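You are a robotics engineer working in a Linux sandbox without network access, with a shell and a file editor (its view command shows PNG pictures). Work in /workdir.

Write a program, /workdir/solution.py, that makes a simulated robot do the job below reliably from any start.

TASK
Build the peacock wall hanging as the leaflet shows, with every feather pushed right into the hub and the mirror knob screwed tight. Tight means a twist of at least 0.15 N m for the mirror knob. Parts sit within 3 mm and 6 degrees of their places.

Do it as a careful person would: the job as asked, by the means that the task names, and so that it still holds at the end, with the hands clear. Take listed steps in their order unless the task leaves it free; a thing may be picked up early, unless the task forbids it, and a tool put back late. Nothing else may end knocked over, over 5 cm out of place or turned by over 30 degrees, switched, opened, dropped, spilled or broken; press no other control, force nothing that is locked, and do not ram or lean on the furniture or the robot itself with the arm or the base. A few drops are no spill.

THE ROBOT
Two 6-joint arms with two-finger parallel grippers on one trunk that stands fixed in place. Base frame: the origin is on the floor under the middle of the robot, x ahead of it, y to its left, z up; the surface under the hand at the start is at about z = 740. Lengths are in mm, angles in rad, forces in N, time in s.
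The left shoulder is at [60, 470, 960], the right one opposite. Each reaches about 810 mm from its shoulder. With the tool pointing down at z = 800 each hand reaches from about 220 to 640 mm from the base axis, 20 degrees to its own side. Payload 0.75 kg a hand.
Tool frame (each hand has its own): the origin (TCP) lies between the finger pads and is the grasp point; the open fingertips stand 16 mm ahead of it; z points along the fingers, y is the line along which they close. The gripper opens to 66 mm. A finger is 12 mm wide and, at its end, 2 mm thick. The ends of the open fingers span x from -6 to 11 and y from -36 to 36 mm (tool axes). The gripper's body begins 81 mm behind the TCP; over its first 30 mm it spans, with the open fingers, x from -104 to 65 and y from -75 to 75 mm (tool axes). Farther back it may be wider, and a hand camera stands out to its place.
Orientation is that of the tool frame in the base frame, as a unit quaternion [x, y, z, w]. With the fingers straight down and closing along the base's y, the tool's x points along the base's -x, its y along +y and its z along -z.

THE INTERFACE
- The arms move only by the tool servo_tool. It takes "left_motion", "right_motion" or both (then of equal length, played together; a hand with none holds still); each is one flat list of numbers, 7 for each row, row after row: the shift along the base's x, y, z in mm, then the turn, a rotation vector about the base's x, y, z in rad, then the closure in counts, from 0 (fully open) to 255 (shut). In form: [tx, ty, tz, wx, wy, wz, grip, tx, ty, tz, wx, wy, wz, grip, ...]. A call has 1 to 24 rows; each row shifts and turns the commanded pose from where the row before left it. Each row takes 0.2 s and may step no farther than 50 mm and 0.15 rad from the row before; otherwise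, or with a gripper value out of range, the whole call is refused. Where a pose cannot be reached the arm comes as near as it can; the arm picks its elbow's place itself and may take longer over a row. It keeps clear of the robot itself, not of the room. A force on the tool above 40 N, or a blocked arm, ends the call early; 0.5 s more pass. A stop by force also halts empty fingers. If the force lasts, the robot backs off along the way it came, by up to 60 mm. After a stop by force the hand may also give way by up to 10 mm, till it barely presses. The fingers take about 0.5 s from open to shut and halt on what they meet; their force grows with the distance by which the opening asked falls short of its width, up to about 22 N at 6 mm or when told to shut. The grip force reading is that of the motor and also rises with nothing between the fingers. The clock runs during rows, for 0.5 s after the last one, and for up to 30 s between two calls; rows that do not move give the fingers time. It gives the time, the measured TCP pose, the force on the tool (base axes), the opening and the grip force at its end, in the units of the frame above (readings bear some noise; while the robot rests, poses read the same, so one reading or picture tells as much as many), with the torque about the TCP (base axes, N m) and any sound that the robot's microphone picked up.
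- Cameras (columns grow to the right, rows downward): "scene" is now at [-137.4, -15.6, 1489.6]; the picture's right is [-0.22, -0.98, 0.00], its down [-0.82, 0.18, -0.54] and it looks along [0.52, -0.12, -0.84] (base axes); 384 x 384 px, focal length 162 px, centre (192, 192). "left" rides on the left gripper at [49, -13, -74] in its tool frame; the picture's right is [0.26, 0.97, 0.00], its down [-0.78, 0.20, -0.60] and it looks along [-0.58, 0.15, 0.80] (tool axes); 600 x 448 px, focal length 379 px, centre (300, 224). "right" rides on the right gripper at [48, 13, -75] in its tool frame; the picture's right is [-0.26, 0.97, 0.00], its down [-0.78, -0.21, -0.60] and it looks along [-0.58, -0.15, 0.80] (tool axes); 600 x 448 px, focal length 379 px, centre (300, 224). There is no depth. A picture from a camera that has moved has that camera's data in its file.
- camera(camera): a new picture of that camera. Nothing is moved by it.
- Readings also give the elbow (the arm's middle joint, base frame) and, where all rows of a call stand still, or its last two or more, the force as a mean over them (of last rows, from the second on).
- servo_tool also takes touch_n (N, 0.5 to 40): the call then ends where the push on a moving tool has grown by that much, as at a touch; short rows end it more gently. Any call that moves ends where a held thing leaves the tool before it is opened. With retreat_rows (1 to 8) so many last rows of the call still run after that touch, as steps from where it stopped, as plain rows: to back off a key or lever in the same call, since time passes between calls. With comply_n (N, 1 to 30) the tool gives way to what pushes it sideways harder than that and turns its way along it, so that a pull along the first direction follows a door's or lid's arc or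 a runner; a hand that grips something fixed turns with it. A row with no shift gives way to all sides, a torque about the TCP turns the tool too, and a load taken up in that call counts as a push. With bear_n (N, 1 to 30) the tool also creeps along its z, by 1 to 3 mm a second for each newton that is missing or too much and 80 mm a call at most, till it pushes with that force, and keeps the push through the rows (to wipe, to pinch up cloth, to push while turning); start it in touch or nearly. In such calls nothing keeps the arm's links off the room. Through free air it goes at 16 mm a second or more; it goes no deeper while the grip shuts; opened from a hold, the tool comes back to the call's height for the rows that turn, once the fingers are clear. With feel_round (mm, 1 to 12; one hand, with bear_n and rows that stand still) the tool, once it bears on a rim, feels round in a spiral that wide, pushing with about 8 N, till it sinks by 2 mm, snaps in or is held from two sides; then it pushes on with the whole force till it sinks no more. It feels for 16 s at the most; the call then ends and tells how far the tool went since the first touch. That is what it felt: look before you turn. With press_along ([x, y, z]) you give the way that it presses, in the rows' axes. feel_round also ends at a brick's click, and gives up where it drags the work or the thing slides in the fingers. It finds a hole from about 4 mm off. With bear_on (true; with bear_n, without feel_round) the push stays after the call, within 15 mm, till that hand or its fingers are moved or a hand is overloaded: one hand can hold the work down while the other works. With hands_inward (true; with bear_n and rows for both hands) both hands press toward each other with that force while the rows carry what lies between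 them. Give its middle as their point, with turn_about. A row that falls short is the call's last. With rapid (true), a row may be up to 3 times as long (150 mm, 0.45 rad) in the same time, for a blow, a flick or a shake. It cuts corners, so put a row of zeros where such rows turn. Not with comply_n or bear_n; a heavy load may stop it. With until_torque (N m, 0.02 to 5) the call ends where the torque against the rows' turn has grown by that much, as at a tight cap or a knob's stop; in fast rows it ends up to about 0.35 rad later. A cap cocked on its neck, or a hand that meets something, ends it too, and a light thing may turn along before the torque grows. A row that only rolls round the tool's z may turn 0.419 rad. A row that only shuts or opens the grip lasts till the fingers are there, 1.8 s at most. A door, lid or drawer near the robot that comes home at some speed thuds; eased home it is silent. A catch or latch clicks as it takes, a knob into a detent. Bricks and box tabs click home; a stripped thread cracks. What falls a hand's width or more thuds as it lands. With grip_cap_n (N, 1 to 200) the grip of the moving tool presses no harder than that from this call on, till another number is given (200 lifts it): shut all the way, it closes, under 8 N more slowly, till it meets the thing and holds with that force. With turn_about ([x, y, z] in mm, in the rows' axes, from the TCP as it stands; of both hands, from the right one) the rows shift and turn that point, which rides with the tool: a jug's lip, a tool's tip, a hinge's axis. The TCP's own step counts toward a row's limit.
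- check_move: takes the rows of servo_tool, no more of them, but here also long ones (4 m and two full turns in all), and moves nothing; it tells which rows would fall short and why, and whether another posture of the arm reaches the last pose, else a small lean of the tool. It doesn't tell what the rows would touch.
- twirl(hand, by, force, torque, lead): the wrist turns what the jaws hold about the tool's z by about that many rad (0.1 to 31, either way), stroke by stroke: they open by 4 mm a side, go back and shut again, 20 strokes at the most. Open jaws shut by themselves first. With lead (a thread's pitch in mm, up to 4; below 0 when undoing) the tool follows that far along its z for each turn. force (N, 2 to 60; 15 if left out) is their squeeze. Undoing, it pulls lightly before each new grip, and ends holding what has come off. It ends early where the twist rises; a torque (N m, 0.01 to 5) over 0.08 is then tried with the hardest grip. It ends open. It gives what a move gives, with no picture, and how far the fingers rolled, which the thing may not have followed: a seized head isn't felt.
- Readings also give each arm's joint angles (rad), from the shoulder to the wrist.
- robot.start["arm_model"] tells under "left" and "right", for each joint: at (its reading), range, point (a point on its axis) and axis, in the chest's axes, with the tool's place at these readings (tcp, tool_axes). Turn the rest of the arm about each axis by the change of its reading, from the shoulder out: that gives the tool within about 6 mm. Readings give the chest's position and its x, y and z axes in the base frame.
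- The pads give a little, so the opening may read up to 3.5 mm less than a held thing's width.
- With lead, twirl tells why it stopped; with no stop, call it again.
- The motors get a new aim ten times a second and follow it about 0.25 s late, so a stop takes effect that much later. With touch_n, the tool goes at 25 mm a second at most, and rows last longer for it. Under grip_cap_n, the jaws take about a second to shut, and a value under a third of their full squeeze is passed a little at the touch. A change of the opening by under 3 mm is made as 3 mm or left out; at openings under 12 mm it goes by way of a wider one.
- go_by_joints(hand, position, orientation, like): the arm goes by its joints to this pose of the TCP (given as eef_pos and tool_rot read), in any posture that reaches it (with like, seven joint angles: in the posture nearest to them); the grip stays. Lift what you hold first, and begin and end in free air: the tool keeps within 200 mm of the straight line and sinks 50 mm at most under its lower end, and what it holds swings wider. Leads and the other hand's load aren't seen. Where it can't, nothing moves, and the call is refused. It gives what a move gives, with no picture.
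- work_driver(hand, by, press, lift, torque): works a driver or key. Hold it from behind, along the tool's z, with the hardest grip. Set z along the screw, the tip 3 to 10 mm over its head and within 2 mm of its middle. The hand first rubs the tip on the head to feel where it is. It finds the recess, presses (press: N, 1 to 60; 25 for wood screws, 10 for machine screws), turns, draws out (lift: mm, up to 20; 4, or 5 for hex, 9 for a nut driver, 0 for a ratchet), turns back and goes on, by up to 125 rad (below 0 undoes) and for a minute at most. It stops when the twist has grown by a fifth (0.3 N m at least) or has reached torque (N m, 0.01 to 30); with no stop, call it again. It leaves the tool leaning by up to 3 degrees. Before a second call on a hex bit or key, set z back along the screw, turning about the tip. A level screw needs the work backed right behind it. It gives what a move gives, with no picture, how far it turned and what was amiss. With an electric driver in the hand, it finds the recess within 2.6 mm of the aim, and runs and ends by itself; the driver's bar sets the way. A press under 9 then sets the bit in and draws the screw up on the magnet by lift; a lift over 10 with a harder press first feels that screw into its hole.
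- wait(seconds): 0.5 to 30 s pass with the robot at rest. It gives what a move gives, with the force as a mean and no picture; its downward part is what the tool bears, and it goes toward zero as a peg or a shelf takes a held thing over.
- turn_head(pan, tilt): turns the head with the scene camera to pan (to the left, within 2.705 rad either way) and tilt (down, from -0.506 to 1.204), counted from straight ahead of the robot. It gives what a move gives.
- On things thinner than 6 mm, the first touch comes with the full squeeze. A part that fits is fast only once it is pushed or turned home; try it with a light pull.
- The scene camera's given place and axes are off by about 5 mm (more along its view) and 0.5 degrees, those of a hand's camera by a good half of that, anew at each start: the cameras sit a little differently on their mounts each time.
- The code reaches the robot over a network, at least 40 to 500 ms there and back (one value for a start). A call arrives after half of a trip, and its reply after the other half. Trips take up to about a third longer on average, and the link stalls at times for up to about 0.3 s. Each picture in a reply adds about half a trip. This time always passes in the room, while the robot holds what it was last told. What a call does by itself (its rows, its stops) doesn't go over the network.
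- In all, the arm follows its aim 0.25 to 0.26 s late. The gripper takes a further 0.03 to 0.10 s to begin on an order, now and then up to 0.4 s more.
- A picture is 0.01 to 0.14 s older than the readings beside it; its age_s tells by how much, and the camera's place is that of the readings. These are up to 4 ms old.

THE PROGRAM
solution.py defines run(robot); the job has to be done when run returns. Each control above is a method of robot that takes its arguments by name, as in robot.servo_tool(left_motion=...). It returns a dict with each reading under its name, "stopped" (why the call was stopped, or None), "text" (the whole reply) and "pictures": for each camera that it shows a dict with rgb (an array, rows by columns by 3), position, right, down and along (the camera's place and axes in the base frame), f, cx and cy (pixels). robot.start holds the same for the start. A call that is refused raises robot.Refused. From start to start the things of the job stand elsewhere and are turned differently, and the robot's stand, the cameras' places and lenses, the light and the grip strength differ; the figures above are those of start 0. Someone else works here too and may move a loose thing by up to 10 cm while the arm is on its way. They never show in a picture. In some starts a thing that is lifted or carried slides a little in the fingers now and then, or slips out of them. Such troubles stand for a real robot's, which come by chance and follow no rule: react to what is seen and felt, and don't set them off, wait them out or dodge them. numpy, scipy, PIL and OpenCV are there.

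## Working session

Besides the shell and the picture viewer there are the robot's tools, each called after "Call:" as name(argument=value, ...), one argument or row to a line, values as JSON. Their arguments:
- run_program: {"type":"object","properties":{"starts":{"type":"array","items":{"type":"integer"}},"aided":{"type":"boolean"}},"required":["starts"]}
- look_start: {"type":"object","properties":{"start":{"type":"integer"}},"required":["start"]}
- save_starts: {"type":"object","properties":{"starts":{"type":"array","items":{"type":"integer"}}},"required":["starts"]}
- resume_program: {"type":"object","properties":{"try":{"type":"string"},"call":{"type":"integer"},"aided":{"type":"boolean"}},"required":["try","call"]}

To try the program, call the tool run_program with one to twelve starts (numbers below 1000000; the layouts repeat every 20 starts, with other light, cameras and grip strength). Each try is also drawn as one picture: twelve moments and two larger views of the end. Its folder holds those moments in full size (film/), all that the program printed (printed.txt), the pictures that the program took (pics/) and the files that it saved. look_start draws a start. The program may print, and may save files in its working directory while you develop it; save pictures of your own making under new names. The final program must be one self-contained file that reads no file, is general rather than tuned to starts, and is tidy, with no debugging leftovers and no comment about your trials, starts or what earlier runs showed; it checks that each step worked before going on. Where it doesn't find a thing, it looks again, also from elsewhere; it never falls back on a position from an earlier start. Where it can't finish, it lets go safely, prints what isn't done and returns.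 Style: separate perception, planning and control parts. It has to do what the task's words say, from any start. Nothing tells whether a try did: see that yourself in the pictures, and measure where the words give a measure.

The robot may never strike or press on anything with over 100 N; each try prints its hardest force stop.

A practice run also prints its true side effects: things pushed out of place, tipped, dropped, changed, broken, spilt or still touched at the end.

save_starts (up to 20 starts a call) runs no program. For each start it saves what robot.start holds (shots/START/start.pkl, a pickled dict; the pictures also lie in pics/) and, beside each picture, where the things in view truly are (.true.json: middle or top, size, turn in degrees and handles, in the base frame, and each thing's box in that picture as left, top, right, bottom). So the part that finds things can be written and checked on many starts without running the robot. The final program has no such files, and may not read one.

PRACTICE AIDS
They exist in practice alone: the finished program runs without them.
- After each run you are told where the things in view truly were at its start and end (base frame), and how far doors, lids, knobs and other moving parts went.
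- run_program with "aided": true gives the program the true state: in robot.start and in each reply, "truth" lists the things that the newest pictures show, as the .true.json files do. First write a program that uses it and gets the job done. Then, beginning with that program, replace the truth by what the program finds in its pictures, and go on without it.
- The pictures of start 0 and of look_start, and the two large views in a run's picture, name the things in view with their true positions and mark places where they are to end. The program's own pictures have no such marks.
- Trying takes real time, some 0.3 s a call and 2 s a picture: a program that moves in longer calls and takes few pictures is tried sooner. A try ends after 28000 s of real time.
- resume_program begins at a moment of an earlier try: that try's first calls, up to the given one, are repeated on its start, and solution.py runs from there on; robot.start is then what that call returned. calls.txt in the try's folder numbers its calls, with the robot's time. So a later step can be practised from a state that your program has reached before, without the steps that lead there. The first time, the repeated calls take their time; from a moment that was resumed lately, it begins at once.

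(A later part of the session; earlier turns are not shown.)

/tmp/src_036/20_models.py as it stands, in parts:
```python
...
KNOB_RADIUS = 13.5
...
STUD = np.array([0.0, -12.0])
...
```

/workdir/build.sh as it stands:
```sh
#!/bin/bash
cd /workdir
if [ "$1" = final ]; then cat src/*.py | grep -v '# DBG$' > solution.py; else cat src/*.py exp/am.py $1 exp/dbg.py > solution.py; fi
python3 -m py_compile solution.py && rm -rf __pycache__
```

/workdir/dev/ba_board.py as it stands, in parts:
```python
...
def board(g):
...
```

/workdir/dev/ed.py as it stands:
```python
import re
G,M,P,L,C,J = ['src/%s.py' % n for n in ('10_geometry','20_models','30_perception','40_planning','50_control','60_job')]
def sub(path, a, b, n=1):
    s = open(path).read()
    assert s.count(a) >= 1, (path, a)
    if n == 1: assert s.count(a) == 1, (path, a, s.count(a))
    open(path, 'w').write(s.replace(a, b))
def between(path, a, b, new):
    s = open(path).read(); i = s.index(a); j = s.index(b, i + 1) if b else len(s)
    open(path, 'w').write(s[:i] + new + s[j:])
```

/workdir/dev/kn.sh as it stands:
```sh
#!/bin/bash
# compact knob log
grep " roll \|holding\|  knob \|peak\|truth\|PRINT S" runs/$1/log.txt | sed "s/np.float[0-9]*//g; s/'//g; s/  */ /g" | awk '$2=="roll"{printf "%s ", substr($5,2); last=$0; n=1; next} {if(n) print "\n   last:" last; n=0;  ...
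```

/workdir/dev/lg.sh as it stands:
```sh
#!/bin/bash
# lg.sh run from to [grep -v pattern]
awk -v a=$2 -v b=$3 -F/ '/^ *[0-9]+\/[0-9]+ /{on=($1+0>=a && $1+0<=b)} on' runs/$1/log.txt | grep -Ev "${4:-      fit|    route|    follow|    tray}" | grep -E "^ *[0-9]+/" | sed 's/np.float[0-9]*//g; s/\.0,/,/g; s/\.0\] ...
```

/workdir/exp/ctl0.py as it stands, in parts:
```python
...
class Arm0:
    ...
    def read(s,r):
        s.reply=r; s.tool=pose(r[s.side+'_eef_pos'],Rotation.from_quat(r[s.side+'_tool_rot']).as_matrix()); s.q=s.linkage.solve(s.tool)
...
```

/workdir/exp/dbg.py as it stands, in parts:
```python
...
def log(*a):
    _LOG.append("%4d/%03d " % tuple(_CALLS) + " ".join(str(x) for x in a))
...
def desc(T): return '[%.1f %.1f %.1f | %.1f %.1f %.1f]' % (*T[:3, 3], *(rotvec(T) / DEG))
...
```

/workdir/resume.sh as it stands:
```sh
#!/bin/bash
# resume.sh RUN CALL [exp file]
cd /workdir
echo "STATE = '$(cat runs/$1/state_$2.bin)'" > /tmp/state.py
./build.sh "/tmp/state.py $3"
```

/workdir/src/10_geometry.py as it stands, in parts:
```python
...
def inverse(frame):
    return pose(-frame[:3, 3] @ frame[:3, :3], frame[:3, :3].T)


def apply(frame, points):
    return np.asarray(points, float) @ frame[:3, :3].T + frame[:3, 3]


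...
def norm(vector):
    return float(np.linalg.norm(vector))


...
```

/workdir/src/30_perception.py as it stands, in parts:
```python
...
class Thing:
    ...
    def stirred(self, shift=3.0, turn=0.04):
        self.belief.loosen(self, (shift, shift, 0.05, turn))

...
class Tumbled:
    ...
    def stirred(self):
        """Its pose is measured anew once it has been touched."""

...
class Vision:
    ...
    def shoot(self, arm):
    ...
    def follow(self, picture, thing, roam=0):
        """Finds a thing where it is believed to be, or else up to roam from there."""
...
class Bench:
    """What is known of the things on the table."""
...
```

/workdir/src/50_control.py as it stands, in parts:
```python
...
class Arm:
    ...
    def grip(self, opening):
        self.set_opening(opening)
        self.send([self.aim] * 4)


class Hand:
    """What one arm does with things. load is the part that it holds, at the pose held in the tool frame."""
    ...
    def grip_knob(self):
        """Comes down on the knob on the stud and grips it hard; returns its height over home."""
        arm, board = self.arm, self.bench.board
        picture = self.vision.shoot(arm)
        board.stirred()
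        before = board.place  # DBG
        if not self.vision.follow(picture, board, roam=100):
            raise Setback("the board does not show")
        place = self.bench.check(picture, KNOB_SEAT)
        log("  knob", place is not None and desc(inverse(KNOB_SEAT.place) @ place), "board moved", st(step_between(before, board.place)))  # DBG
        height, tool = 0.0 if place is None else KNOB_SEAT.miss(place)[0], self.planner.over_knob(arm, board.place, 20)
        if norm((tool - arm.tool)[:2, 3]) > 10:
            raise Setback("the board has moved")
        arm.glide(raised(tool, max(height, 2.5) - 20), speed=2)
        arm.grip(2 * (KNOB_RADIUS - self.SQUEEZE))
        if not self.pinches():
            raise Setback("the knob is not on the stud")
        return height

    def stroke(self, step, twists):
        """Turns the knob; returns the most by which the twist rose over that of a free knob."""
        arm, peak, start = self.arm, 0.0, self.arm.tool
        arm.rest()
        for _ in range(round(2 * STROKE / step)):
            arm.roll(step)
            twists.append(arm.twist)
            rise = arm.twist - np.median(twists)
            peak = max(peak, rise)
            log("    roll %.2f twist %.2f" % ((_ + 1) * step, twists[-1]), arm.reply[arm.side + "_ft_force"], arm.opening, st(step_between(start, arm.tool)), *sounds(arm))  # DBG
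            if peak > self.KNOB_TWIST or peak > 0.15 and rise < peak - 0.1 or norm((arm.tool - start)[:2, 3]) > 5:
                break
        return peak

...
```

```bash
cd /workdir && dev/kn.sh 037_start29 | cut -c1-220 | head -40; dev/lg.sh 037_start29 510 535 'route|carry|follow|check' 150
```

```text
 526/019 holding [373.7 -81.5 763.6 | -102.3 -105.5 -37.2] [-2.1 -1.3 -5.2 | -0.3 0.1 0.3] [-6.9, -8.2, 20.0]
 528/020 knob [0.4 -0.1 5.2 | -0.5 -0.5 -0.0] board moved [0.3 0.5 -0.0 | 0.0 0.0 0.2]
.06 .12 .13 .10 .06 .16 .06 .09 .08 
   last: 540/020 roll 5.40 twist 0.08 [-2.7, 2.5, -3.3] 24.7 [-3.4 1.4 -0.3 | -0.4 0.6 50.7]
 545/021 knob [0.3 -0.0 4.8 | -0.4 -0.5 -0.0] board moved [-3.1 2.2 -0.0 | 0.0 0.0 1.6]
.07 .11 .17 .12 
   last: 552/021 roll 2.40 twist 0.12 [3.6, -7.9, -4.0] 24.7 [-5.3 -4.1 -0.1 | -0.2 -1.2 -137.4]
 556/022 knob [0.1 0.1 4.9 | -0.5 -0.3 -0.0] board moved [-8.6 1.3 0.0 | 0.0 0.0 3.3]
.12 .10 .13 .15 
   last: 563/022 roll 2.40 twist 0.15 [-0.7, -1.3, -6.0] 24.7 [-4.3 -3.0 -0.1 | -0.3 -1.1 -136.9]
 567/023 knob [0.2 -0.0 4.0 | -0.6 -0.4 -0.0] board moved [-6.1 0.7 -0.0 | 0.0 0.0 2.4]
.05 .07 .10 
   last: 573/023 roll 1.80 twist 0.10 [-0.1, -4.5, -5.8] 24.7 [-6.0 -2.8 0.2 | -0.3 -0.9 -103.0]
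 577/024 knob [0.3 -0.1 3.7 | -0.5 -0.5 0.0] board moved [-9.3 -0.5 0.0 | 0.0 0.0 3.3]
.07 .13 .14 
   last: 583/024 roll 1.80 twist 0.14 [3.9, -10.1, -7.3] 25.0 [-4.2 -4.4 0.7 | -0.1 -0.5 -102.4]
 587/025 knob [0.2 -0.1 3.5 | -0.5 -0.4 -0.0] board moved [-8.1 -0.8 0.0 | 0.0 0.0 2.9]
.14 .13 .08 
   last: 593/025 roll 1.80 twist 0.08 [3.9, -8.4, -8.0] 25.7 [-3.5 -3.8 0.3 | -0.5 -1.4 -103.0]
 597/026 knob [-0.2 -0.1 3.5 | -0.8 -0.5 -0.0] board moved [-7.8 -1.4 0.0 | 0.0 0.0 2.9]
.14 .14 .13 .16 
   last: 604/026 roll 2.40 twist 0.16 [3.0, -6.8, -6.8] 26.0 [-2.1 -5.2 2.4 | 0.3 -2.1 -137.0]
 608/027 knob [0.2 -0.2 2.8 | -0.9 -0.3 -0.0] board moved [-5.2 0.2 -0.0 | 0.0 0.0 2.0]
.05 .10 .09 .15 .10 .11 .14 .18 .17 .19 .18 .11 .19 .12 .08 .12 .10 .12 .10 .11 .18 .12 .11 .13 
   last: 635/027 roll 3.60 twist 0.13 [1.6, -4.4, -5.7] 25.2 [-3.6 -3.5 0.3 | -0.9 0.4 154.0]
 640/028 knob [0.3 -0.2 2.1 | -1.0 -0.1 0.0] board moved [-3.6 1.6 -0.0 | 0.0 0.0 0.8]
.05 .08 .11 .08 .13 .08 .16 .18 .11 .14 .17 .15 .07 .12 .15 .11 .08 .14 .10 .18 .17 .10 .05 .14 .14 .08 .09 .11 .10 .10 .09 .06 .14 .08 .03 .07 
   last: 679/028 roll 5.40 twist 0.07 [3.4, -6.5, -4.5] 24.7 [-2.6 -1.3 0.1 | -0.7 0.0 50.4]
 684/029 knob [0.0 -0.2 1.1 | -0.9 -0.3 0.0] board moved [-2.6 0.4 -0.0 | 0.0 0.0 0.6]
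.10 .14 .11 .11 .16 .18 .11 .18 .13 .13 .16 .15 .19 .10 
   last: 701/029 roll 2.10 twist 0.10 [4.3, -9.6, -6.7] 24.7 [-0.9 -4.8 2.3 | -0.1 -2.0 -120.3]
 512/015 review 12 knob [0.0 0.5 4.6 | -0.1 0.1 0] error 4.6
 516/016 review 0 shortF [-0.1 -0.0 -0.0 | 0.0 -0.0 1.8] error 1.0
 516/016 review 1 shortF [0.0 0.2 -0.0 | 0.0 0.0 -0] error 0.6
 516/016 review 3 shortF [0.2 0.5 -0.0 | -0.0 0.0 -0.2] error 0.8
 516/016 review 4 longF [-0.3 0.1 -0.0 | 0.0 0.0 0.5] error 0.6
 516/016 review 6 longF [0.2 -0.3 -0.0 | 0.0 0.0 1.2] error 1.1
 516/016 review 7 longF [0.3 0.3 -0.0 | 0.0 0.0 0.1] error 0.9
 516/016 review 8 longF [0.7 -0.0 -0.0 | -0.0 0.0 -0.4] error 1.3
 516/016 review 12 knob [-0.2 0.3 5.6 | -0.2 -0.4 0] error 5.7
 518/017 review 2 shortF [-0.3 -0.9 -0.0 | 0.0 0.0 1.4] error 0.7
 518/017 review 5 longF [-0.5 0.4 -0.0 | 0.0 0.0 -0.1] error 0.2
 520/018 review 0 shortF [-0.1 -0.3 -0.0 | -0.0 -0.0 2.1] error 1.0
 520/018 review 1 shortF [0.0 0.4 -0.0 | -0.0 0.0 -0.3] error 0.6
 520/018 review 3 shortF [0.1 0.9 -0.0 | 0.0 0.0 -0.5] error 0.9
 520/018 review 4 longF [-0.3 0.2 -0.0 | 0.0 0.0 0.5] error 0.7
 520/018 review 6 longF [0.1 -0.2 -0.0 | 0.0 0.0 1.1] error 1.0
 520/018 review 7 longF [0.2 0.2 -0.0 | 0.0 0.0 0.2] error 0.8
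 520/018 review 8 longF [0.7 0.0 -0.0 | -0.0 0.0 -0.5] error 1.3
 520/018 review 12 knob [-0.2 0.3 5.7 | -0.2 -0.4 0] error 5.7
 522/019 review 2 shortF [-0.3 -0.7 -0.0 | 0.0 0.0 1.2] error 0.6
 522/019 review 5 longF [-0.6 0.0 -0.0 | 0.0 0.0 0] error 0.1
 526/019 holding [373.7 -81.5 763.6 | -102.3 -105.5 -37.2] [-2.1 -1.3 -5.2 | -0.3 0.1 0.3] [-6.9, -8.2, 20]
 528/020 knob [0.4 -0.1 5.2 | -0.5 -0.5 -0] board moved [0.3 0.5 -0.0 | 0.0 0.0 0.2]
 532/020 roll 0.60 twist 0.06 [4.6, -5.4, -4.2] 24.7 [0.1 0.1 -0.0 | -0.4 -0.5 -33.9]
 533/020 roll 1.20 twist 0.12 [1.3, -2, -6.3] 24.7 [-1.1 0.6 0.1 | 0.0 -0.8 -68.1]
 534/020 roll 1.80 twist 0.13 [0.9, -2.9, -4.1] 24.7 [-2.5 0.7 0.1 | 0.4 -0.8 -102.5]
 535/020 roll 2.40 twist 0.10 [-2, 1.5, -5.1] 24.7 [-2.7 0.7 0.1 | 0.8 -1.0 -136.6]
```

```bash
cd /workdir && python3 - <<'EOF'
exec(open('dev/ed.py').read())
sub(C,'''        arm.grip(2 * (KNOB_RADIUS - self.SQUEEZE))
''','''        log("  knob at", apply(inverse(arm.tool) @ board.place, np.r_[STUD, 40]).round(1))  # DBG
        arm.grip(2 * (KNOB_RADIUS - self.SQUEEZE))
        log("  knob at", apply(inverse(arm.tool) @ board.place, np.r_[STUD, 40]).round(1))  # DBG
''')
sub(C,"or norm((arm.tool - start)[:2, 3]) > 5:","or norm((arm.tool - start)[:2, 3]) > 10:")
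EOF
cat > /tmp/x.py <<'EOF'
Bench.scene_error = np.zeros(3)
MAX_CALLS = 590
_st = Hand.stroke
def _stroke(self, step, twists):
    def see(tag):
        p = self.vision.shoot(self.arm); b = self.bench.board; b.stirred(); self.vision.follow(p, b, roam=50)
        log("  knob at", tag, apply(inverse(self.arm.tool) @ b.place, np.r_[STUD, 40]).round(1), desc(b.place))
    see("gripped"); r = _st(self, step, twists); see("turned"); return r
Hand.stroke = _stroke
EOF
./resume.sh 036_start29 472 /tmp/x.py
```

```text
(no output)
```

Call:
resume_program(
  try="036_start29",
  call=472,
  aided=true,
)

```text
start 29: the program ran to its end; ended at 988 s after 119 calls; force stops 0; side effects: pc board is still touched; pc knob is still touched; picture: runs/038_start29/film.png
truly, at the start (base frame, mm): peacock board middle [397.0, -26.0, 766.0], turned 168.0 degrees; long feather middle [276.0, 405.0, 750.0], turned -98.0 degrees; short feather middle [291.0, -228.0, 750.0], turned 169.0 degrees; long feather middle [334.0, 398.0, 750.0], turned -98.0 degrees; short feather middle [282.0, -275.0, 750.0], turned 0.0 degrees; long feather middle [391.0, 390.0, 750.0], turned -98.0 degrees; short feather middle [282.0, -331.0, 750.0], turned 0.0 degrees; long feather middle [449.0, 382.0, 750.0], turned -98.0 degrees; short feather middle [283.0, -387.0, 750.0], turned 0.0 degrees; long feather middle [634.0, 363.0, 745.0], turned -101.0 degrees; peacock wing middle [407.0, -301.0, 750.0], turned 90.0 degrees; peacock wing middle [473.0, -227.0, 750.0], turned 83.0 degrees; peacock body middle [459.0, -369.0, 750.0], turned -90.0 degrees; mirror knob middle [357.0, -368.0, 752.0], turned -90.0 degrees; peacock piece tray middle [382.0, -302.0, 746.0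], turned -90.0 degrees; long feather tray middle [391.0, 390.0, 746.0], turned -98.0 degrees
truly, at the end (base frame, mm): peacock board middle [347.0, 25.0, 766.0], turned 168.0 degrees; long feather middle [396.0, -6.0, 755.0], turned -62.0 degrees; long feather middle [271.0, 71.0, 755.0], turned 179.0 degrees; short feather middle [322.0, 15.0, 755.0], turned -123.0 degrees; short feather middle [365.0, 6.0, 755.0], turned -81.0 degrees; long feather middle [288.0, 17.0, 755.0], turned -143.0 degrees; short feather middle [295.0, 48.0, 755.0], turned -160.0 degrees; long feather middle [338.0, -14.0, 755.0], turned -102.0 degrees; peacock wing middle [390.0, 79.0, 770.0], turned 168.0 degrees; peacock wing middle [329.0, 92.0, 770.0], turned 167.0 degrees; peacock body middle [352.0, 55.0, 780.0], turned 167.0 degrees; mirror knob middle [359.0, 81.0, 797.0], turned -99.0 degrees; peacock piece tray middle [382.0, -302.0, 746.0], turned -90.0 degrees; peacock leaflet middle [682.0, 36.0, 873.0], turned -90.0 degrees; long feather tray middle [391.0, 390.0, 746.0], turned -98.0 degrees
 591/040 too many calls
{'refit long feather': 3} moves 4 [591, 40] real 253 cpu 30
```

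```bash
cd /workdir && dev/lg.sh 038_start29 526 600 'route|carry|follow|check' 130
```

```text
 526/019 grip 28.3 30.4
 527/020 in hand 117 131 [-0.0 0.6 0.5 | 0.3 0.1 -0.4] 28.3
 527/020 sight [0.9 -0.3 -0.0 | 0.2 -0.1 3.1] board moved [-0.6 -0.5 -0.1 | 0.0 0.0 0.3]
 530/021 in hand 108 123 [0.1 0.1 1.4 | -0.0 0.9 -0.1] 28.3
 530/021 sight [-1.5 0.6 0.3 | 0.2 -0.6 0] board moved [0.9 1.5 0.1 | 0.0 0.0 0]
 535/022 review 6 longF [0.0 -0.2 0.0 | 0.0 -0.0 0] error 0.6
 535/022 MOVE right longF [374.6 30.6 750.4 | 0.0 0.0 -61.2] w30 lean(0 -0) cost 0.0 seat 7 
 537/023 tray 30 47 [388.6 397.9 739.4 | 0.0 0.0 -7.4]
 537/023 fit longF 0.7 135 150 [377.2 33.2 749.1 | 0.0 -0.0 -61.3]
 537/023 fit longF 0.62 123 140 [392.5 51.6 748.1 | 0.0 -0.0 -24.4]
 537/023 fit longF 0.59 47 111 [464.7 -123.3 748.1 | 0.0 -0.0 119.7]
 537/023 fit longF 0.61 39 170 [438.2 43.2 745.6 | -0.0 -0.0 -101.9]
 537/023 fit longF 0.6 34 152 [389.7 -9.9 744.0 | -0.0 0.1 17.3]
 537/023 fit longF 0.59 23 124 [448.9 -68.0 744.0 | -0.0 0.0 72.9]
 537/023 observe [('longF', [403, -13, 760], -61)]
 541/024 down [-0.6 0.8 1.2 | 0.2 -0.2 -0.1] 48
 542/024 grip 28.3 30.4
 543/025 in hand 117 131 [0.1 0.2 -0.4 | 0.3 -0.0 -0.7] 28.3
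 543/025 sight [2.1 -0.6 0.1 | 0.3 0.1 2.1] board moved [-0.3 -0.1 -0.0 | 0.0 0.0 0.1]
 546/026 in hand 114 130 [-0.1 0.1 -0.5 | 0.0 -0.4 -0.1] 28.3
 546/026 sight [0.4 0.1 0.5 | 0.0 0.2 -0.1] board moved [-0.4 0.8 -0.0 | 0.0 0.0 0.1]
 551/027 review 7 longF [-0.9 0.2 -0.0 | 0.0 0.0 0] error 0.2
 554/028 review 0 shortF [0.4 -0.1 -0.0 | 0.0 -0.0 1.4] error 1.2
 554/028 review 1 shortF [-0.4 0.6 -0.0 | 0.0 0.0 -1.3] error 0.7
 554/028 review 3 shortF [0.5 -0.2 -0.0 | -0.0 0.0 -0.2] error 1.1
 554/028 review 4 longF [0.1 -0.4 -0.0 | 0.0 0.0 1] error 0.9
 554/028 review 6 longF [-0.4 -0.1 -0.0 | -0.0 0.0 -0.1] error 0.3
 554/028 review 7 longF [0.0 0.5 -0.0 | 0.0 0.0 -0.1] error 0.7
 554/028 review 8 longF [0.9 0.3 -0.0 | 0.0 0.0 -1.8] error 2.0
 554/028 review 12 knob [-0.3 0.1 5.6 | -0.2 -0.2 0] error 5.6
 556/029 review 2 shortF [-0.4 -1.1 -0.0 | 0.0 0.0 1.4] error 0.7
 556/029 review 5 longF [-0.2 0.4 -0.0 | 0.0 0.0 -1.7] error 1.3
 558/030 review 0 shortF [0.5 0.1 -0.0 | 0.0 -0.0 1.2] error 1.3
 558/030 review 1 shortF [-0.4 -0.3 -0.0 | 0.0 0.0 -0.3] error 0.5
 558/030 review 3 shortF [0.3 1.3 -0.0 | -0.0 0.0 -1.9] error 1.0
 558/030 review 4 longF [0.2 -0.4 -0.0 | 0.0 0.0 1] error 0.9
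 558/030 review 6 longF [-0.3 -0.0 -0.0 | 0.0 0.0 -0.2] error 0.2
 558/030 review 7 longF [0.1 0.4 -0.0 | 0.0 0.0 -0] error 0.7
 558/030 review 8 longF [1.3 0.1 -0.0 | -0.0 0.0 -1.8] error 2.3
 558/030 RETRY refit longF
 558/030 review 12 knob [-0.3 0.1 5.5 | -0.2 -0.3 0] error 5.5
 560/031 review 2 shortF [-0.4 -0.9 -0.0 | 0.0 0.0 1.2] error 0.6
 560/031 review 5 longF [-0.0 0.4 -0.0 | 0.0 0.0 -1.7] error 1.3
 560/031 MOVE left longF [391.4 52.9 750.5 | 0.0 0.0 -24.3] w30 lean(10 -0) cost 0.4 seat 8 
 562/032 fit longF 0.65 123 144 [389.4 53.1 749.5 | -0.0 0.0 -24.3]
 562/032 fit longF 0.58 48 137 [544.3 -35.4 747.9 | 0.0 0.0 144.9]
 562/032 fit longF 0.57 39 125 [560.3 20.6 748.1 | -0.0 0.0 -177.3]
 562/032 fit longF 0.62 30 159 [428.0 95.2 745.6 | 0.0 0.0 -61.8]
 562/032 fit longF 0.58 27 168 [393.1 -28.7 745.4 | 0.0 -0.0 30.3]
 562/032 fit longF 0.54 20 175 [514.2 94.0 743.0 | 0.0 0.0 -119.7]
 562/032 observe [('longF', [438, 31, 760], -24)]
 566/033 down [-2.2 1.5 0.3 | -0.2 -0.0 -0.1] 48
 567/033 grip 28.3 30.4
 568/034 in hand 103 127 [0.0 -0.3 0.0 | -0.0 0.1 -0.1] 28.3
 568/034 sight [1.9 0.3 0.2 | -0.2 -0.4 -1] board moved [-0.7 -0.2 -0.0 | 0.0 0.0 -0]
 571/035 in hand 101 131 [-0.1 0.1 0.4 | 0.1 0.3 -0.1] 28.3
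 571/035 sight [-1.6 0.1 0.7 | 0.0 0.3 -0] board moved [-4.9 4.0 0.1 | 0.0 0.0 0.6]
 576/036 review 8 longF [-0.1 0.2 -0.0 | -0.0 -0.0 0.2] error 0.6
 578/037 review 0 shortF [0.4 -0.2 -0.0 | -0.0 -0.0 1.7] error 1.2
 578/037 review 1 shortF [-0.5 0.4 -0.0 | 0.0 0.0 -0.8] error 0.4
 578/037 review 3 shortF [0.1 -0.1 -0.0 | -0.0 0.0 -0.2] error 0.6
 578/037 review 4 longF [0.1 -0.4 -0.0 | 0.0 0.0 1.1] error 0.9
 578/037 review 6 longF [-0.5 -0.1 -0.0 | 0.0 0.0 0.1] error 0.1
 578/037 review 7 longF [-0.0 0.5 -0.0 | 0.0 0.0 0.1] error 0.8
 578/037 review 8 longF [0.7 0.4 -0.0 | -0.0 0.0 0] error 1.3
 578/037 review 12 knob [-0.3 0.1 5.4 | -0.2 -0.3 0] error 5.4
 580/038 review 2 shortF [-0.5 -1.3 -0.0 | 0.0 0.0 1.7] error 0.9
 580/038 review 5 longF [-0.1 0.3 -0.0 | 0.0 0.0 -1.4] error 1.1
 584/038 holding [373.3 -71.1 763.7 | -100.7 -106.6 -36.7] [-1.8 -3.1 -4.3 | -0.4 0.6 0.5] [-1.7, -4.5, 18.3]
 586/039 knob [0.4 -0.4 5.9 | -0.5 -0.5 -0] board moved [-0.0 -0.1 -0.0 | 0.0 0.0 -0.2]
 587/039 knob at [ 1.3 -0.9 22.2]
 588/039 knob at [ 1.6 -0.5 21.8]
 589/040 knob at gripped [ 1.2 -0.1 22.1] [353.3 70.3 750.6 | 0.0 0.0 168.2]
 591/040 roll 0.60 twist 0.10 [5, -6.2, -4.5] 25.2 [0.6 0.2 0.1 | -0.3 -0.1 -33.8]
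 591/040 PRINT too many calls
```

```bash
cd /workdir && ls runs/038_start29/state_*; sed -i 's/MAX_CALLS = 590/MAX_CALLS = 660/' /tmp/x.py; ./resume.sh 038_start29 560 /tmp/x.py
```

```text
runs/038_start29/state_488.bin
runs/038_start29/state_518.bin
runs/038_start29/state_535.bin
runs/038_start29/state_560.bin
```

Call:
resume_program(
  try="038_start29",
  call=560,
  aided=true,
)

```text
start 29: the program ran to its end; ended at 1101 s after 101 calls; force stops 0; side effects: pc board is still touched; picture: runs/039_start29/film.png
truly, at the start (base frame, mm): peacock board middle [397.0, -26.0, 766.0], turned 168.0 degrees; long feather middle [276.0, 405.0, 750.0], turned -98.0 degrees; short feather middle [291.0, -228.0, 750.0], turned 169.0 degrees; long feather middle [334.0, 398.0, 750.0], turned -98.0 degrees; short feather middle [282.0, -275.0, 750.0], turned 0.0 degrees; long feather middle [391.0, 390.0, 750.0], turned -98.0 degrees; short feather middle [282.0, -331.0, 750.0], turned 0.0 degrees; long feather middle [449.0, 382.0, 750.0], turned -98.0 degrees; short feather middle [283.0, -387.0, 750.0], turned 0.0 degrees; long feather middle [634.0, 363.0, 745.0], turned -101.0 degrees; peacock wing middle [407.0, -301.0, 750.0], turned 90.0 degrees; peacock wing middle [473.0, -227.0, 750.0], turned 83.0 degrees; peacock body middle [459.0, -369.0, 750.0], turned -90.0 degrees; mirror knob middle [357.0, -368.0, 752.0], turned -90.0 degrees; peacock piece tray middle [382.0, -302.0, 746.0], turned -90.0 degrees; long feather tray middle [391.0, 390.0, 746.0], turned -98.0 degrees
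truly, at the end (base frame, mm): peacock board middle [344.0, 23.0, 766.0], turned 173.0 degrees; long feather middle [395.0, -4.0, 755.0], turned -58.0 degrees; long feather middle [264.0, 63.0, 755.0], turned -176.0 degrees; short feather middle [320.0, 11.0, 755.0], turned -118.0 degrees; short feather middle [364.0, 5.0, 755.0], turned -77.0 degrees; long feather middle [286.0, 10.0, 755.0], turned -139.0 degrees; long feather middle [338.0, -17.0, 755.0], turned -98.0 degrees; peacock wing middle [382.0, 80.0, 770.0], turned 173.0 degrees; peacock wing middle [321.0, 88.0, 770.0], turned 173.0 degrees; peacock body middle [346.0, 53.0, 780.0], turned 173.0 degrees; mirror knob middle [351.0, 79.0, 795.0], turned 88.0 degrees; peacock piece tray middle [382.0, -302.0, 746.0], turned -90.0 degrees; peacock leaflet middle [682.0, 36.0, 873.0], turned -90.0 degrees; long feather tray middle [391.0, 390.0, 746.0], turned -98.0 degrees
 661/026 too many calls
{} moves 1 [661, 26] real 422 cpu 21
```

```bash
cd /workdir && dev/lg.sh 039_start29 580 660 'route|carry|follow|check|review|fit' 130
```

```text
 604/017 holding [377.1 -76.0 763.8 | -101.6 -106.0 -37] [-4.9 -3.1 -4.5 | -0.5 0.6 0.6] [-3.4, -6.6, 19.9]
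 606/018 knob [0.3 -0.6 5.7 | -0.6 -0.4 0] board moved [0.1 0.1 -0.0 | 0.0 0.0 -0.1]
 607/018 knob at [-0.9 -2.9 20.9]
 608/018 knob at [-0.8 -1.1 21.2]
 609/019 knob at gripped [-1.5 0.1 21.1] [358.6 66.0 750.7 | 0.0 0.0 168.1]
 611/019 roll 0.60 twist 0.01 [-1.9, 3.1, -3.9] 25.0 [-0.6 0.2 0.2 | -0.1 0.0 -34]
 612/019 roll 1.20 twist 0.09 [3, -3.3, -2.7] 25.0 [-1.0 0.8 0.1 | 0.1 -0.0 -68.1]
 613/019 roll 1.80 twist 0.13 [2.7, -2.9, -2.4] 25.0 [-1.4 1.8 -0.2 | 0.1 0.2 -102.5]
 614/019 roll 2.40 twist 0.08 [4, -3.3, 0.3] 25.0 [-0.9 2.5 -0.3 | 0.1 0.3 -136.8]
 615/019 roll 3.00 twist 0.14 [4, -3, -0.7] 25.0 [-0.3 3.1 -0.5 | 0.3 0.3 -171]
 616/019 roll 3.60 twist 0.06 [1.7, -1.4, -2.7] 25.0 [0.7 3.1 -0.5 | -0.2 -0.3 154.5]
 617/019 roll 4.20 twist 0.08 [5, -5.5, -0.6] 25.0 [1.1 2.7 -0.7 | -0.2 -0.2 120.4]
 618/019 roll 4.80 twist 0.02 [6.7, -7, -1.6] 24.7 [1.7 2.1 -0.6 | -0.6 0.3 85.4]
 619/019 roll 5.40 twist 0.07 [1.9, -1.3, -4.9] 24.7 [0.9 1.3 -0.5 | -0.6 0.1 51.5]
 620/020 knob at turned [-1.9 -0.1 20.1] [358.3 66.9 750.7 | 0.0 0.0 168.4]
 625/021 knob [-0.1 -0.3 5.1 | -0.5 -0.4 -0] board moved [-0.3 0.1 -0.0 | 0.0 0.0 0]
 626/021 knob at [ 0.8 -2.3 20.5]
 627/021 knob at [ 2.2 -0.6 19.5]
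 628/022 knob at gripped [ 2. 0.4 19.3] [357.0 67.0 750.7 | 0.0 0.0 169]
 630/022 roll 0.60 twist 0.09 [2.9, -3.7, -4.6] 24.7 [0.3 0.1 0.1 | -0.4 -0.1 -33.8]
 631/022 roll 1.20 twist 0.11 [1.4, -2.5, -4.8] 24.7 [-1.2 -0.4 0.1 | -0.3 -0.0 -68.3]
 632/022 roll 1.80 twist 0.08 [2.9, -4.8, -5.3] 24.7 [-1.8 -1.4 0.1 | -0.1 -0.3 -102.7]
 633/022 roll 2.40 twist 0.09 [0.9, -4.4, -6] 24.7 [-2.8 -2.6 0.1 | 0.1 -0.3 -136.8]
 634/022 roll 3.00 twist 0.10 [3.8, -7.1, -2.6] 24.7 [-3.7 -2.9 -0.1 | 0.4 -0.4 -171.5]
 635/022 roll 3.60 twist 0.09 [3.9, -8.5, -1.5] 24.7 [-5.0 -3.0 -0.5 | -0.4 0.3 153.9]
 636/022 roll 4.20 twist 0.15 [1.6, -1.2, -3.1] 24.7 [-6.0 -2.4 -0.5 | 0.0 0.1 119.8]
 637/022 roll 4.80 twist 0.05 [-2.1, -1.5, -2.2] 24.7 [-6.2 -1.3 -0.7 | 0.1 0.2 85.1]
 638/022 roll 5.40 twist 0.08 [1.3, -3.4, -0.1] 24.7 [-6.0 -0.2 -0.8 | 0.1 0.3 50.9]
 639/023 knob at turned [ 1.8 0.2 18.3] [353.0 68.0 750.7 | 0.0 0.0 170.8]
 644/024 knob [-0.1 -0.5 3.9 | -0.5 -0.5 -0] board moved [-0.0 -0.0 0.0 | 0.0 0.0 -0.1]
 645/024 knob at [ 2.2 -2.6 17.1]
 646/024 knob at [ 2.5 -1.1 17.4]
 647/025 knob at gripped [ 2.1 0.3 17.3] [351.7 68.1 750.7 | 0.0 0.0 171.2]
 649/025 roll 0.60 twist 0.07 [1.9, -3.7, -4.9] 25.0 [0.4 0.4 -0.1 | -0.3 -0.1 -33.8]
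 650/025 roll 1.20 twist 0.11 [1, -2.1, -5.9] 25.0 [-1.5 -1.0 0.1 | -0.2 -0.1 -68.1]
 651/025 roll 1.80 twist 0.11 [4.1, -6.3, -4.6] 25.0 [-2.5 -1.9 0.1 | 0.0 -0.3 -103.1]
 652/025 roll 2.40 twist 0.10 [-0.2, -1.3, -5.5] 24.7 [-3.7 -2.9 -0.5 | 0.2 -0.2 -137.3]
 653/025 roll 3.00 twist 0.16 [4.2, -9.1, -1.3] 24.7 [-4.5 -3.4 -0.3 | 0.4 -0.4 -171.3]
 654/025 roll 3.60 twist 0.06 [4.3, -8.9, -1.1] 24.7 [-6.2 -3.4 -0.9 | -0.2 0.3 154]
 655/025 roll 4.20 twist 0.15 [1.5, -4.8, -3.5] 24.7 [-6.6 -2.9 -0.3 | -0.3 0.3 119.7]
 656/025 roll 4.80 twist 0.08 [-0.6, -2.3, -2.5] 24.7 [-6.8 -1.5 -0.6 | -0.1 0.3 85.2]
 657/025 roll 5.40 twist 0.07 [-3.8, 1.1, -3.2] 24.7 [-6.6 -1.0 -0.8 | 0.0 0.4 51]
 658/026 knob at turned [ 1.6 0.3 16.5] [346.9 68.3 750.7 | 0.0 0.0 173.4]
```

```bash
cd /workdir && wc -l src/*.py && cat build.sh && cat src/60_job.py
```

```text
   190 src/10_geometry.py
   413 src/20_models.py
   725 src/30_perception.py
   576 src/40_planning.py
   504 src/50_control.py
   343 src/60_job.py
  2751 total
#!/bin/bash
cd /workdir
if [ "$1" = final ]; then cat src/*.py | grep -v '# DBG$' > solution.py; else cat src/*.py exp/am.py $1 exp/dbg.py > solution.py; fi
python3 -m py_compile solution.py && rm -rf __pycache__
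# ======================================================================================
# The job
# ======================================================================================

class Job:
    SETBACKS = 4
    TOLERANCE = 2.0
    SIDES = (0.0, 1.3, -1.3)

    def __init__(self, robot):
        self.robot = robot
        arms = [Arm(robot, side) for side in ("left", "right")]
        self.vision = Vision(robot, arms)
        self.bench = Bench(self.vision)
        self.planner = Planner(self.bench, arms)
        self.hands = {arm: Hand(arm, self.bench, self.planner) for arm in arms}
        self.active, self.tight = None, False
        self.drags, self.setbacks, self.searches = 8, 0, 0
        self.refits, self.fumbles, self.unfound = Counter(), Counter(), Counter()

    def use(self, arm):
        """The hand of an arm, with the other one out of its way."""
        self.other(self.hands[arm]).park()
        self.active = self.hands[arm]
        return self.active

    def other(self, hand):
        return next(other for other in self.hands.values() if other is not hand)

    def look_at(self, point, height, turn=0.0, arms=None, slantwise=False):
        """A picture of a point on the table, or None if no hand can get one."""
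        for arm in arms or self.planner.nearest_arms(point):
            tool = self.planner.viewpoint(arm, point, height, turn, slantwise)
            if tool is not None:
                return self.use(arm).look_from(tool)
        return None

    def overview(self):
        """A picture of the whole table, with the hands out of the way."""
        for hand in self.hands.values():
            hand.park()
        return Picture(self.robot.camera(camera="scene")["pictures"]["scene"])

    def survey(self):
        for arm, hand in self.hands.items():
            hand.rise()
            self.vision.shoot(arm)
            hand.park()
        for pan, tilt in ((0, 0.91), (0, 0.75), (0.25, 1.0), (-0.25, 1.0)):
            self.robot.turn_head(pan=pan, tilt=tilt)
            if self.bench.survey(self.overview()):
                return
        raise Setback("the board, the trays and the leaflet do not all show")

    def find_board(self, arm=None, turn=0.0):
        """A picture of the board, whose place is then known."""
        board = self.bench.board
        for height, more in ((150, 0), (230, 0), (230, 1), (300, -1)):
            picture = self.look_at(board.place[:3, 3], height, turn + more, arm and [arm])
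            if picture and self.vision.follow(picture, board, roam=140):
                return picture
        raise Setback("the board does not show")

    def calibrate(self, arm):
        """Views of the board from three sides tell how far the joints' readings are off."""
        for turn in self.SIDES:
            self.find_board(arm, turn)
            log("cal", arm.side, arm.offsets * 1e3, desc(self.bench.board.place))  # DBG

    def open_seats(self, seats=SEATS):
        return [seat for seat in seats if seat not in self.bench.filled]

    def missing(self):
        """How many parts of each shape the open seats need beyond those that are known."""
        return Counter(seat.shape for seat in self.open_seats()) - Counter(part.shape for part in self.bench.loose)

    def scan(self, point, height=210, turn=0.0):
        picture = self.look_at(point, height, turn)
        if picture:
            self.bench.observe(picture, point, 190)
        return picture

    def examine(self, shape, point):
        """Looks at a point slantwise from three sides, for a part that may lie any way up."""
        bench, part = self.bench, None
        for _ in range(3):
            pictures = (self.look_at(point, 95, turn + 0.3 * np.sin(self.searches), slantwise=True)
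                        for turn in (0.0, 2.0, -2.0))
            views = [bench.clues(picture, shape) for picture in pictures if picture]
            part = bench.make_out(views, shape, point) if views else None
            if part is None or norm((part.middle - point)[:2]) < 30:
                break
            point = part.middle
        if part:
            bench.loose.append(part if self.fumbles[shape] > 1 else bench.settled(part))

    def search(self):
        """Looks for the missing parts where they were last, and from there outward over the table."""
        bench = self.bench
        self.searches += 1
        if any(self.fumbles[shape] > 1 for shape in self.missing()):
            bench.resurvey(self.overview())
        tracked = [shape for shape in self.missing() if shape in bench.last_seen and self.fumbles[shape] % 4 < 3]
        for shape in tracked:
            self.examine(shape, bench.last_seen[shape])
        for height, turn in ((210, 0.0), (170, 1.2 * (-1) ** self.searches)):
            points = [np.array(point) for point in product((300, 490, 680), range(-600, 601, 200), [TABLE_Z])]
            while points and self.missing():
                shape = next(iter(self.missing()))
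                hint = np.mean([part.middle for part in bench.parts(shape)] or [bench.board.middle], 0)
                points.sort(key=lambda point: norm((point - bench.last_seen.get(shape, hint))[:2]))
                point = points.pop(0)
                picture = self.scan(point, height, turn)
                if picture and shape in self.missing() and (turn or shape in tracked):
                    spots, area = bench.traces([bench.clues(picture, shape)], point, 130, (10,))
                    log("    traces", shape.name, round(area), spots[:1].round())  # DBG
                    if area > 90:
                        self.examine(shape, np.median(spots, 0))
        self.unfound = self.missing()

    def review(self, seat, picture):
        """Tells whether a picture shows a seat's part; if that is not home, it counts as loose again."""
        bench = self.bench
        place = bench.check(picture, seat)
        if place is None:
            return False
        log("  review", SEATS.index(seat), seat.shape.name, desc(inverse(seat.place) @ place), "error %.1f" % seat.error(place))  # DBG
        allowed = min(self.TOLERANCE + 0.4 * self.refits[seat], 3.0)
        bench.mark(seat, seat.has_taken(place) if seat is KNOB_SEAT else seat.error(place) < allowed)
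        if seat not in bench.filled:
            log("RETRY refit", seat.shape.name)  # DBG
            self.refits[seat] += 1
            bench.loose.append(bench.thing(seat.shape.name, bench.board.place @ place, (2, 2, 1, 0.05)))
        return True

    def inspect(self, seats, picture=None):
        """Looks at seats, from other sides if need be; one whose part does not show counts as open."""
        board, unseen, views = self.bench.board, list(seats), Counter()
        while unseen:
            board.stirred()
            if picture and self.vision.follow(picture, board, roam=100):
                unseen = [seat for seat in unseen if not self.review(seat, picture)]
            if unseen and views[unseen[0]] == len(self.SIDES):
                self.bench.mark(unseen.pop(0), False)
            if unseen:
                spot = apply(board.place @ unseen[0].place, unseen[0].shape.middle)
                picture = self.look_at((spot + board.place[:3, 3]) / 2, 140, self.SIDES[views[unseen[0]]])
                views[unseen[0]] += 1

    def confirm(self, seat):
        self.active.arm.grip(66)
        self.inspect([seat], self.vision.shoot(self.active.arm))

    def plan(self, seats):
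        """The board is drawn into reach while it is bare, for feathers shake loose on the way."""
        bench, planner = self.bench, self.planner
        for part in bench.loose:
            if part.tumbled and (move := planner.righting_move(part)):
                return move
        parts = [part for part in bench.loose if not part.tumbled and any(part.shape is seat.shape for seat in seats)]
        if not parts:
            return None
        move = planner.board_move(SEATS) if self.drags and not bench.filled else None
        self.drags = self.drags - 1 if move else 0
        return move or planner.next_move(parts, seats) or planner.board_move(seats)

    def approach(self, move):
        """Looks at a thing from above; returns the move as it is best in the light of that, or None."""
        hand = self.use(move.arm)
        hand.arm.set_opening(66)
        hand.hover(move.tool)
        if move.thing.tumbled:
            return move
        picture, before = self.vision.shoot(hand.arm), move.tool
        if move.thing is self.bench.board:
            move.thing.stirred()
            seen = self.vision.follow(picture, move.thing, roam=140)
            return move if seen and norm((move.tool - before)[:3, 3]) < 10 else None
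        self.bench.observe(picture, move.thing.middle, 130)
        if move.thing not in self.bench.loose or norm(step_between(before, move.tool) * (1, 1, 1, 99, 99, 99)) > 15:
            return None
        if move.nudges:
            return move
        picks = [pick for pick in self.planner.picks(move.thing, [move.grasp]) if pick.arm is move.arm]
        if not picks or picks[0].cost > move.cost + 1:
            return None
        move.opening = picks[0].opening
        return move

    def carry_out(self, move):
        hand = self.active
        if move.nudges:
            return hand.nudge(move)
        hand.take(move)
        if move.thing is self.bench.board:
            hand.drag(move.place)
            hand.arm.grip(66)
            if not self.vision.follow(self.vision.shoot(hand.arm), move.thing, roam=60):
                self.find_board()
            log("  dragged", desc(move.thing.place))  # DBG
        elif move.seat is None:
            hand.put_down(move.place)
        else:
            hand.mount(move.seat)
            self.confirm(move.seat)

    def advance(self, seats):
        """Makes one move toward filling the seats, once every part is accounted for."""
        if self.missing() - self.unfound:
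            self.search()
        self.unfound &= self.missing()
        move = self.plan(seats)
        if move is None:
            self.look_again(seats)
            seats = self.open_seats(seats)
            move = self.plan(seats)
        if seats:
            self.attempt(move)

    def look_again(self, seats):
        """With no move in sight, doubts where the board and the parts for the seats are."""
        self.find_board()
        for part in self.bench.loose:
            if seat := self.bench.seat_of(part):
                self.bench.forget(part)
                self.inspect([seat])
            elif part.tumbled or any(part.shape is seat.shape for seat in seats):
                self.distrust(part)
        self.search()

    def distrust(self, part):
        """The part will be looked for anew."""
        self.fumbles[part.shape] += 1
        self.bench.forget(part)

    def attempt(self, move):
        if move is None:
            raise Setback("nothing in reach would help")
        log("MOVE", move.arm.side, move.thing.shape.name, desc(move.thing.place), gd(move.grasp), "cost %.1f" % move.cost, "seat %d" % SEATS.index(move.seat) if move.seat else desc(move.place), "TUMBLED" * move.thing.tumbled)  # DBG
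        try:
            if self.approach(move):
                self.carry_out(move)
                self.fumbles[move.thing.shape] = 0
            else:
                self.planner.failures[move.thing, move.arm, move.grasp] += 0.3
                self.fumbles[move.thing.shape] += move.thing not in self.bench.loose
                log("RETRY approach")  # DBG
        except Setback as setback:
            print("Setback:", setback)
            self.planner.failures[move.thing, move.arm, move.grasp] += 1.5
            self.take_stock(move)

    def take_stock(self, move):
        """After a move has failed, empties the hand and finds out what has become of the thing."""
        at_seat, left_lying = self.active.engaged, move.thing in self.bench.loose
        self.active.recover()
        if at_seat:
            self.confirm(move.seat)
        elif left_lying:
            self.planner.misses += [apply(move.tool, FINGERTIP)] * move.thing.tumbled
            self.distrust(move.thing)

    def fill(self, step):
        """Carries out one step of the leaflet, and puts right what shifts meanwhile."""
        seats = [seat for seat in SEATS if seat in step or seat.slides and SEATS.index(seat) < SEATS.index(step[0])]
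        for _ in range(14 + 5 * len(step)):
            if not self.open_seats(seats):
                self.inspect(seats)
            if not self.open_seats(seats):
                return
            self.advance(next(filter(None, map(self.open_seats, LEAFLET_STEPS.values()))))
        raise Setback("a step of the leaflet does not come to an end")

    def tighten(self):
        """One hand holds the board down while the other one screws the knob tight."""
        self.fill([KNOB_SEAT])
        while (plan := self.planner.knob_plan(self.bench.board.place)) is None:
            self.attempt(self.planner.board_move([KNOB_SEAT]))
        turner = self.hands[plan[0]]
        self.use(self.other(turner).arm).bear_on(plan[1], Hand.HOLDING_FORCE)
        self.active = turner
        self.tight = turner.screw()
        turner.rise(turner.arm.tool[2, 3] + 50)
        self.other(turner).park()
        if not self.tight:
            raise Setback("the knob does not get tight")

    def persist(self, action, *arguments):
        """Carries out an action, and begins it again after a setback."""
        while True:
            try:
                return action(*arguments)
            except Exception as setback:
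                if not isinstance(setback, Setback): log("PRINT CRASH", _trace())  # DBG
                self.setbacks += 1
                if self.setbacks > self.SETBACKS:
                    raise Setback(setback) from setback
                print("Setback:", setback)
                self.empty_hands()

    def empty_hands(self):
        for hand in self.hands.values():
            hand.recover()

    def prepare(self):
        self.persist(self.survey)
        surveyed = self.bench.board.middle
        for arm in self.hands:
            self.persist(self.calibrate, arm)
        self.bench.realign((surveyed - self.bench.board.middle) * (1, 1, 0))
        for tray, x in product(self.bench.trays[::-1], (-75, 75)):
            self.persist(self.scan, apply(tray.place, (x, 0, 0)))
        self.persist(self.search)

    def build(self):
        for step in LEAFLET_STEPS.values():
            self.persist(self.fill, step)
        self.persist(self.tighten)
        self.persist(self.fill, [KNOB_SEAT])

    def withdraw(self):
        self.empty_hands()
        for hand in self.hands.values():
            try:
                hand.park()
            except Exception as setback:
                print("Setback:", setback)

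    def report(self):
        undone = [title for title, seats in LEAFLET_STEPS.items() if self.open_seats(seats)]
        undone += ["tightening the knob"] * (not self.tight)
        print(f"Not done: {', '.join(undone)}." if undone else "The peacock is built, and its knob is tight.")


def run(robot):
    job = Job(robot)
    try:
        job.prepare()
        job.build()
    except Setback as setback:
        print("Giving up:", setback)
    job.withdraw()
    job.report()
```

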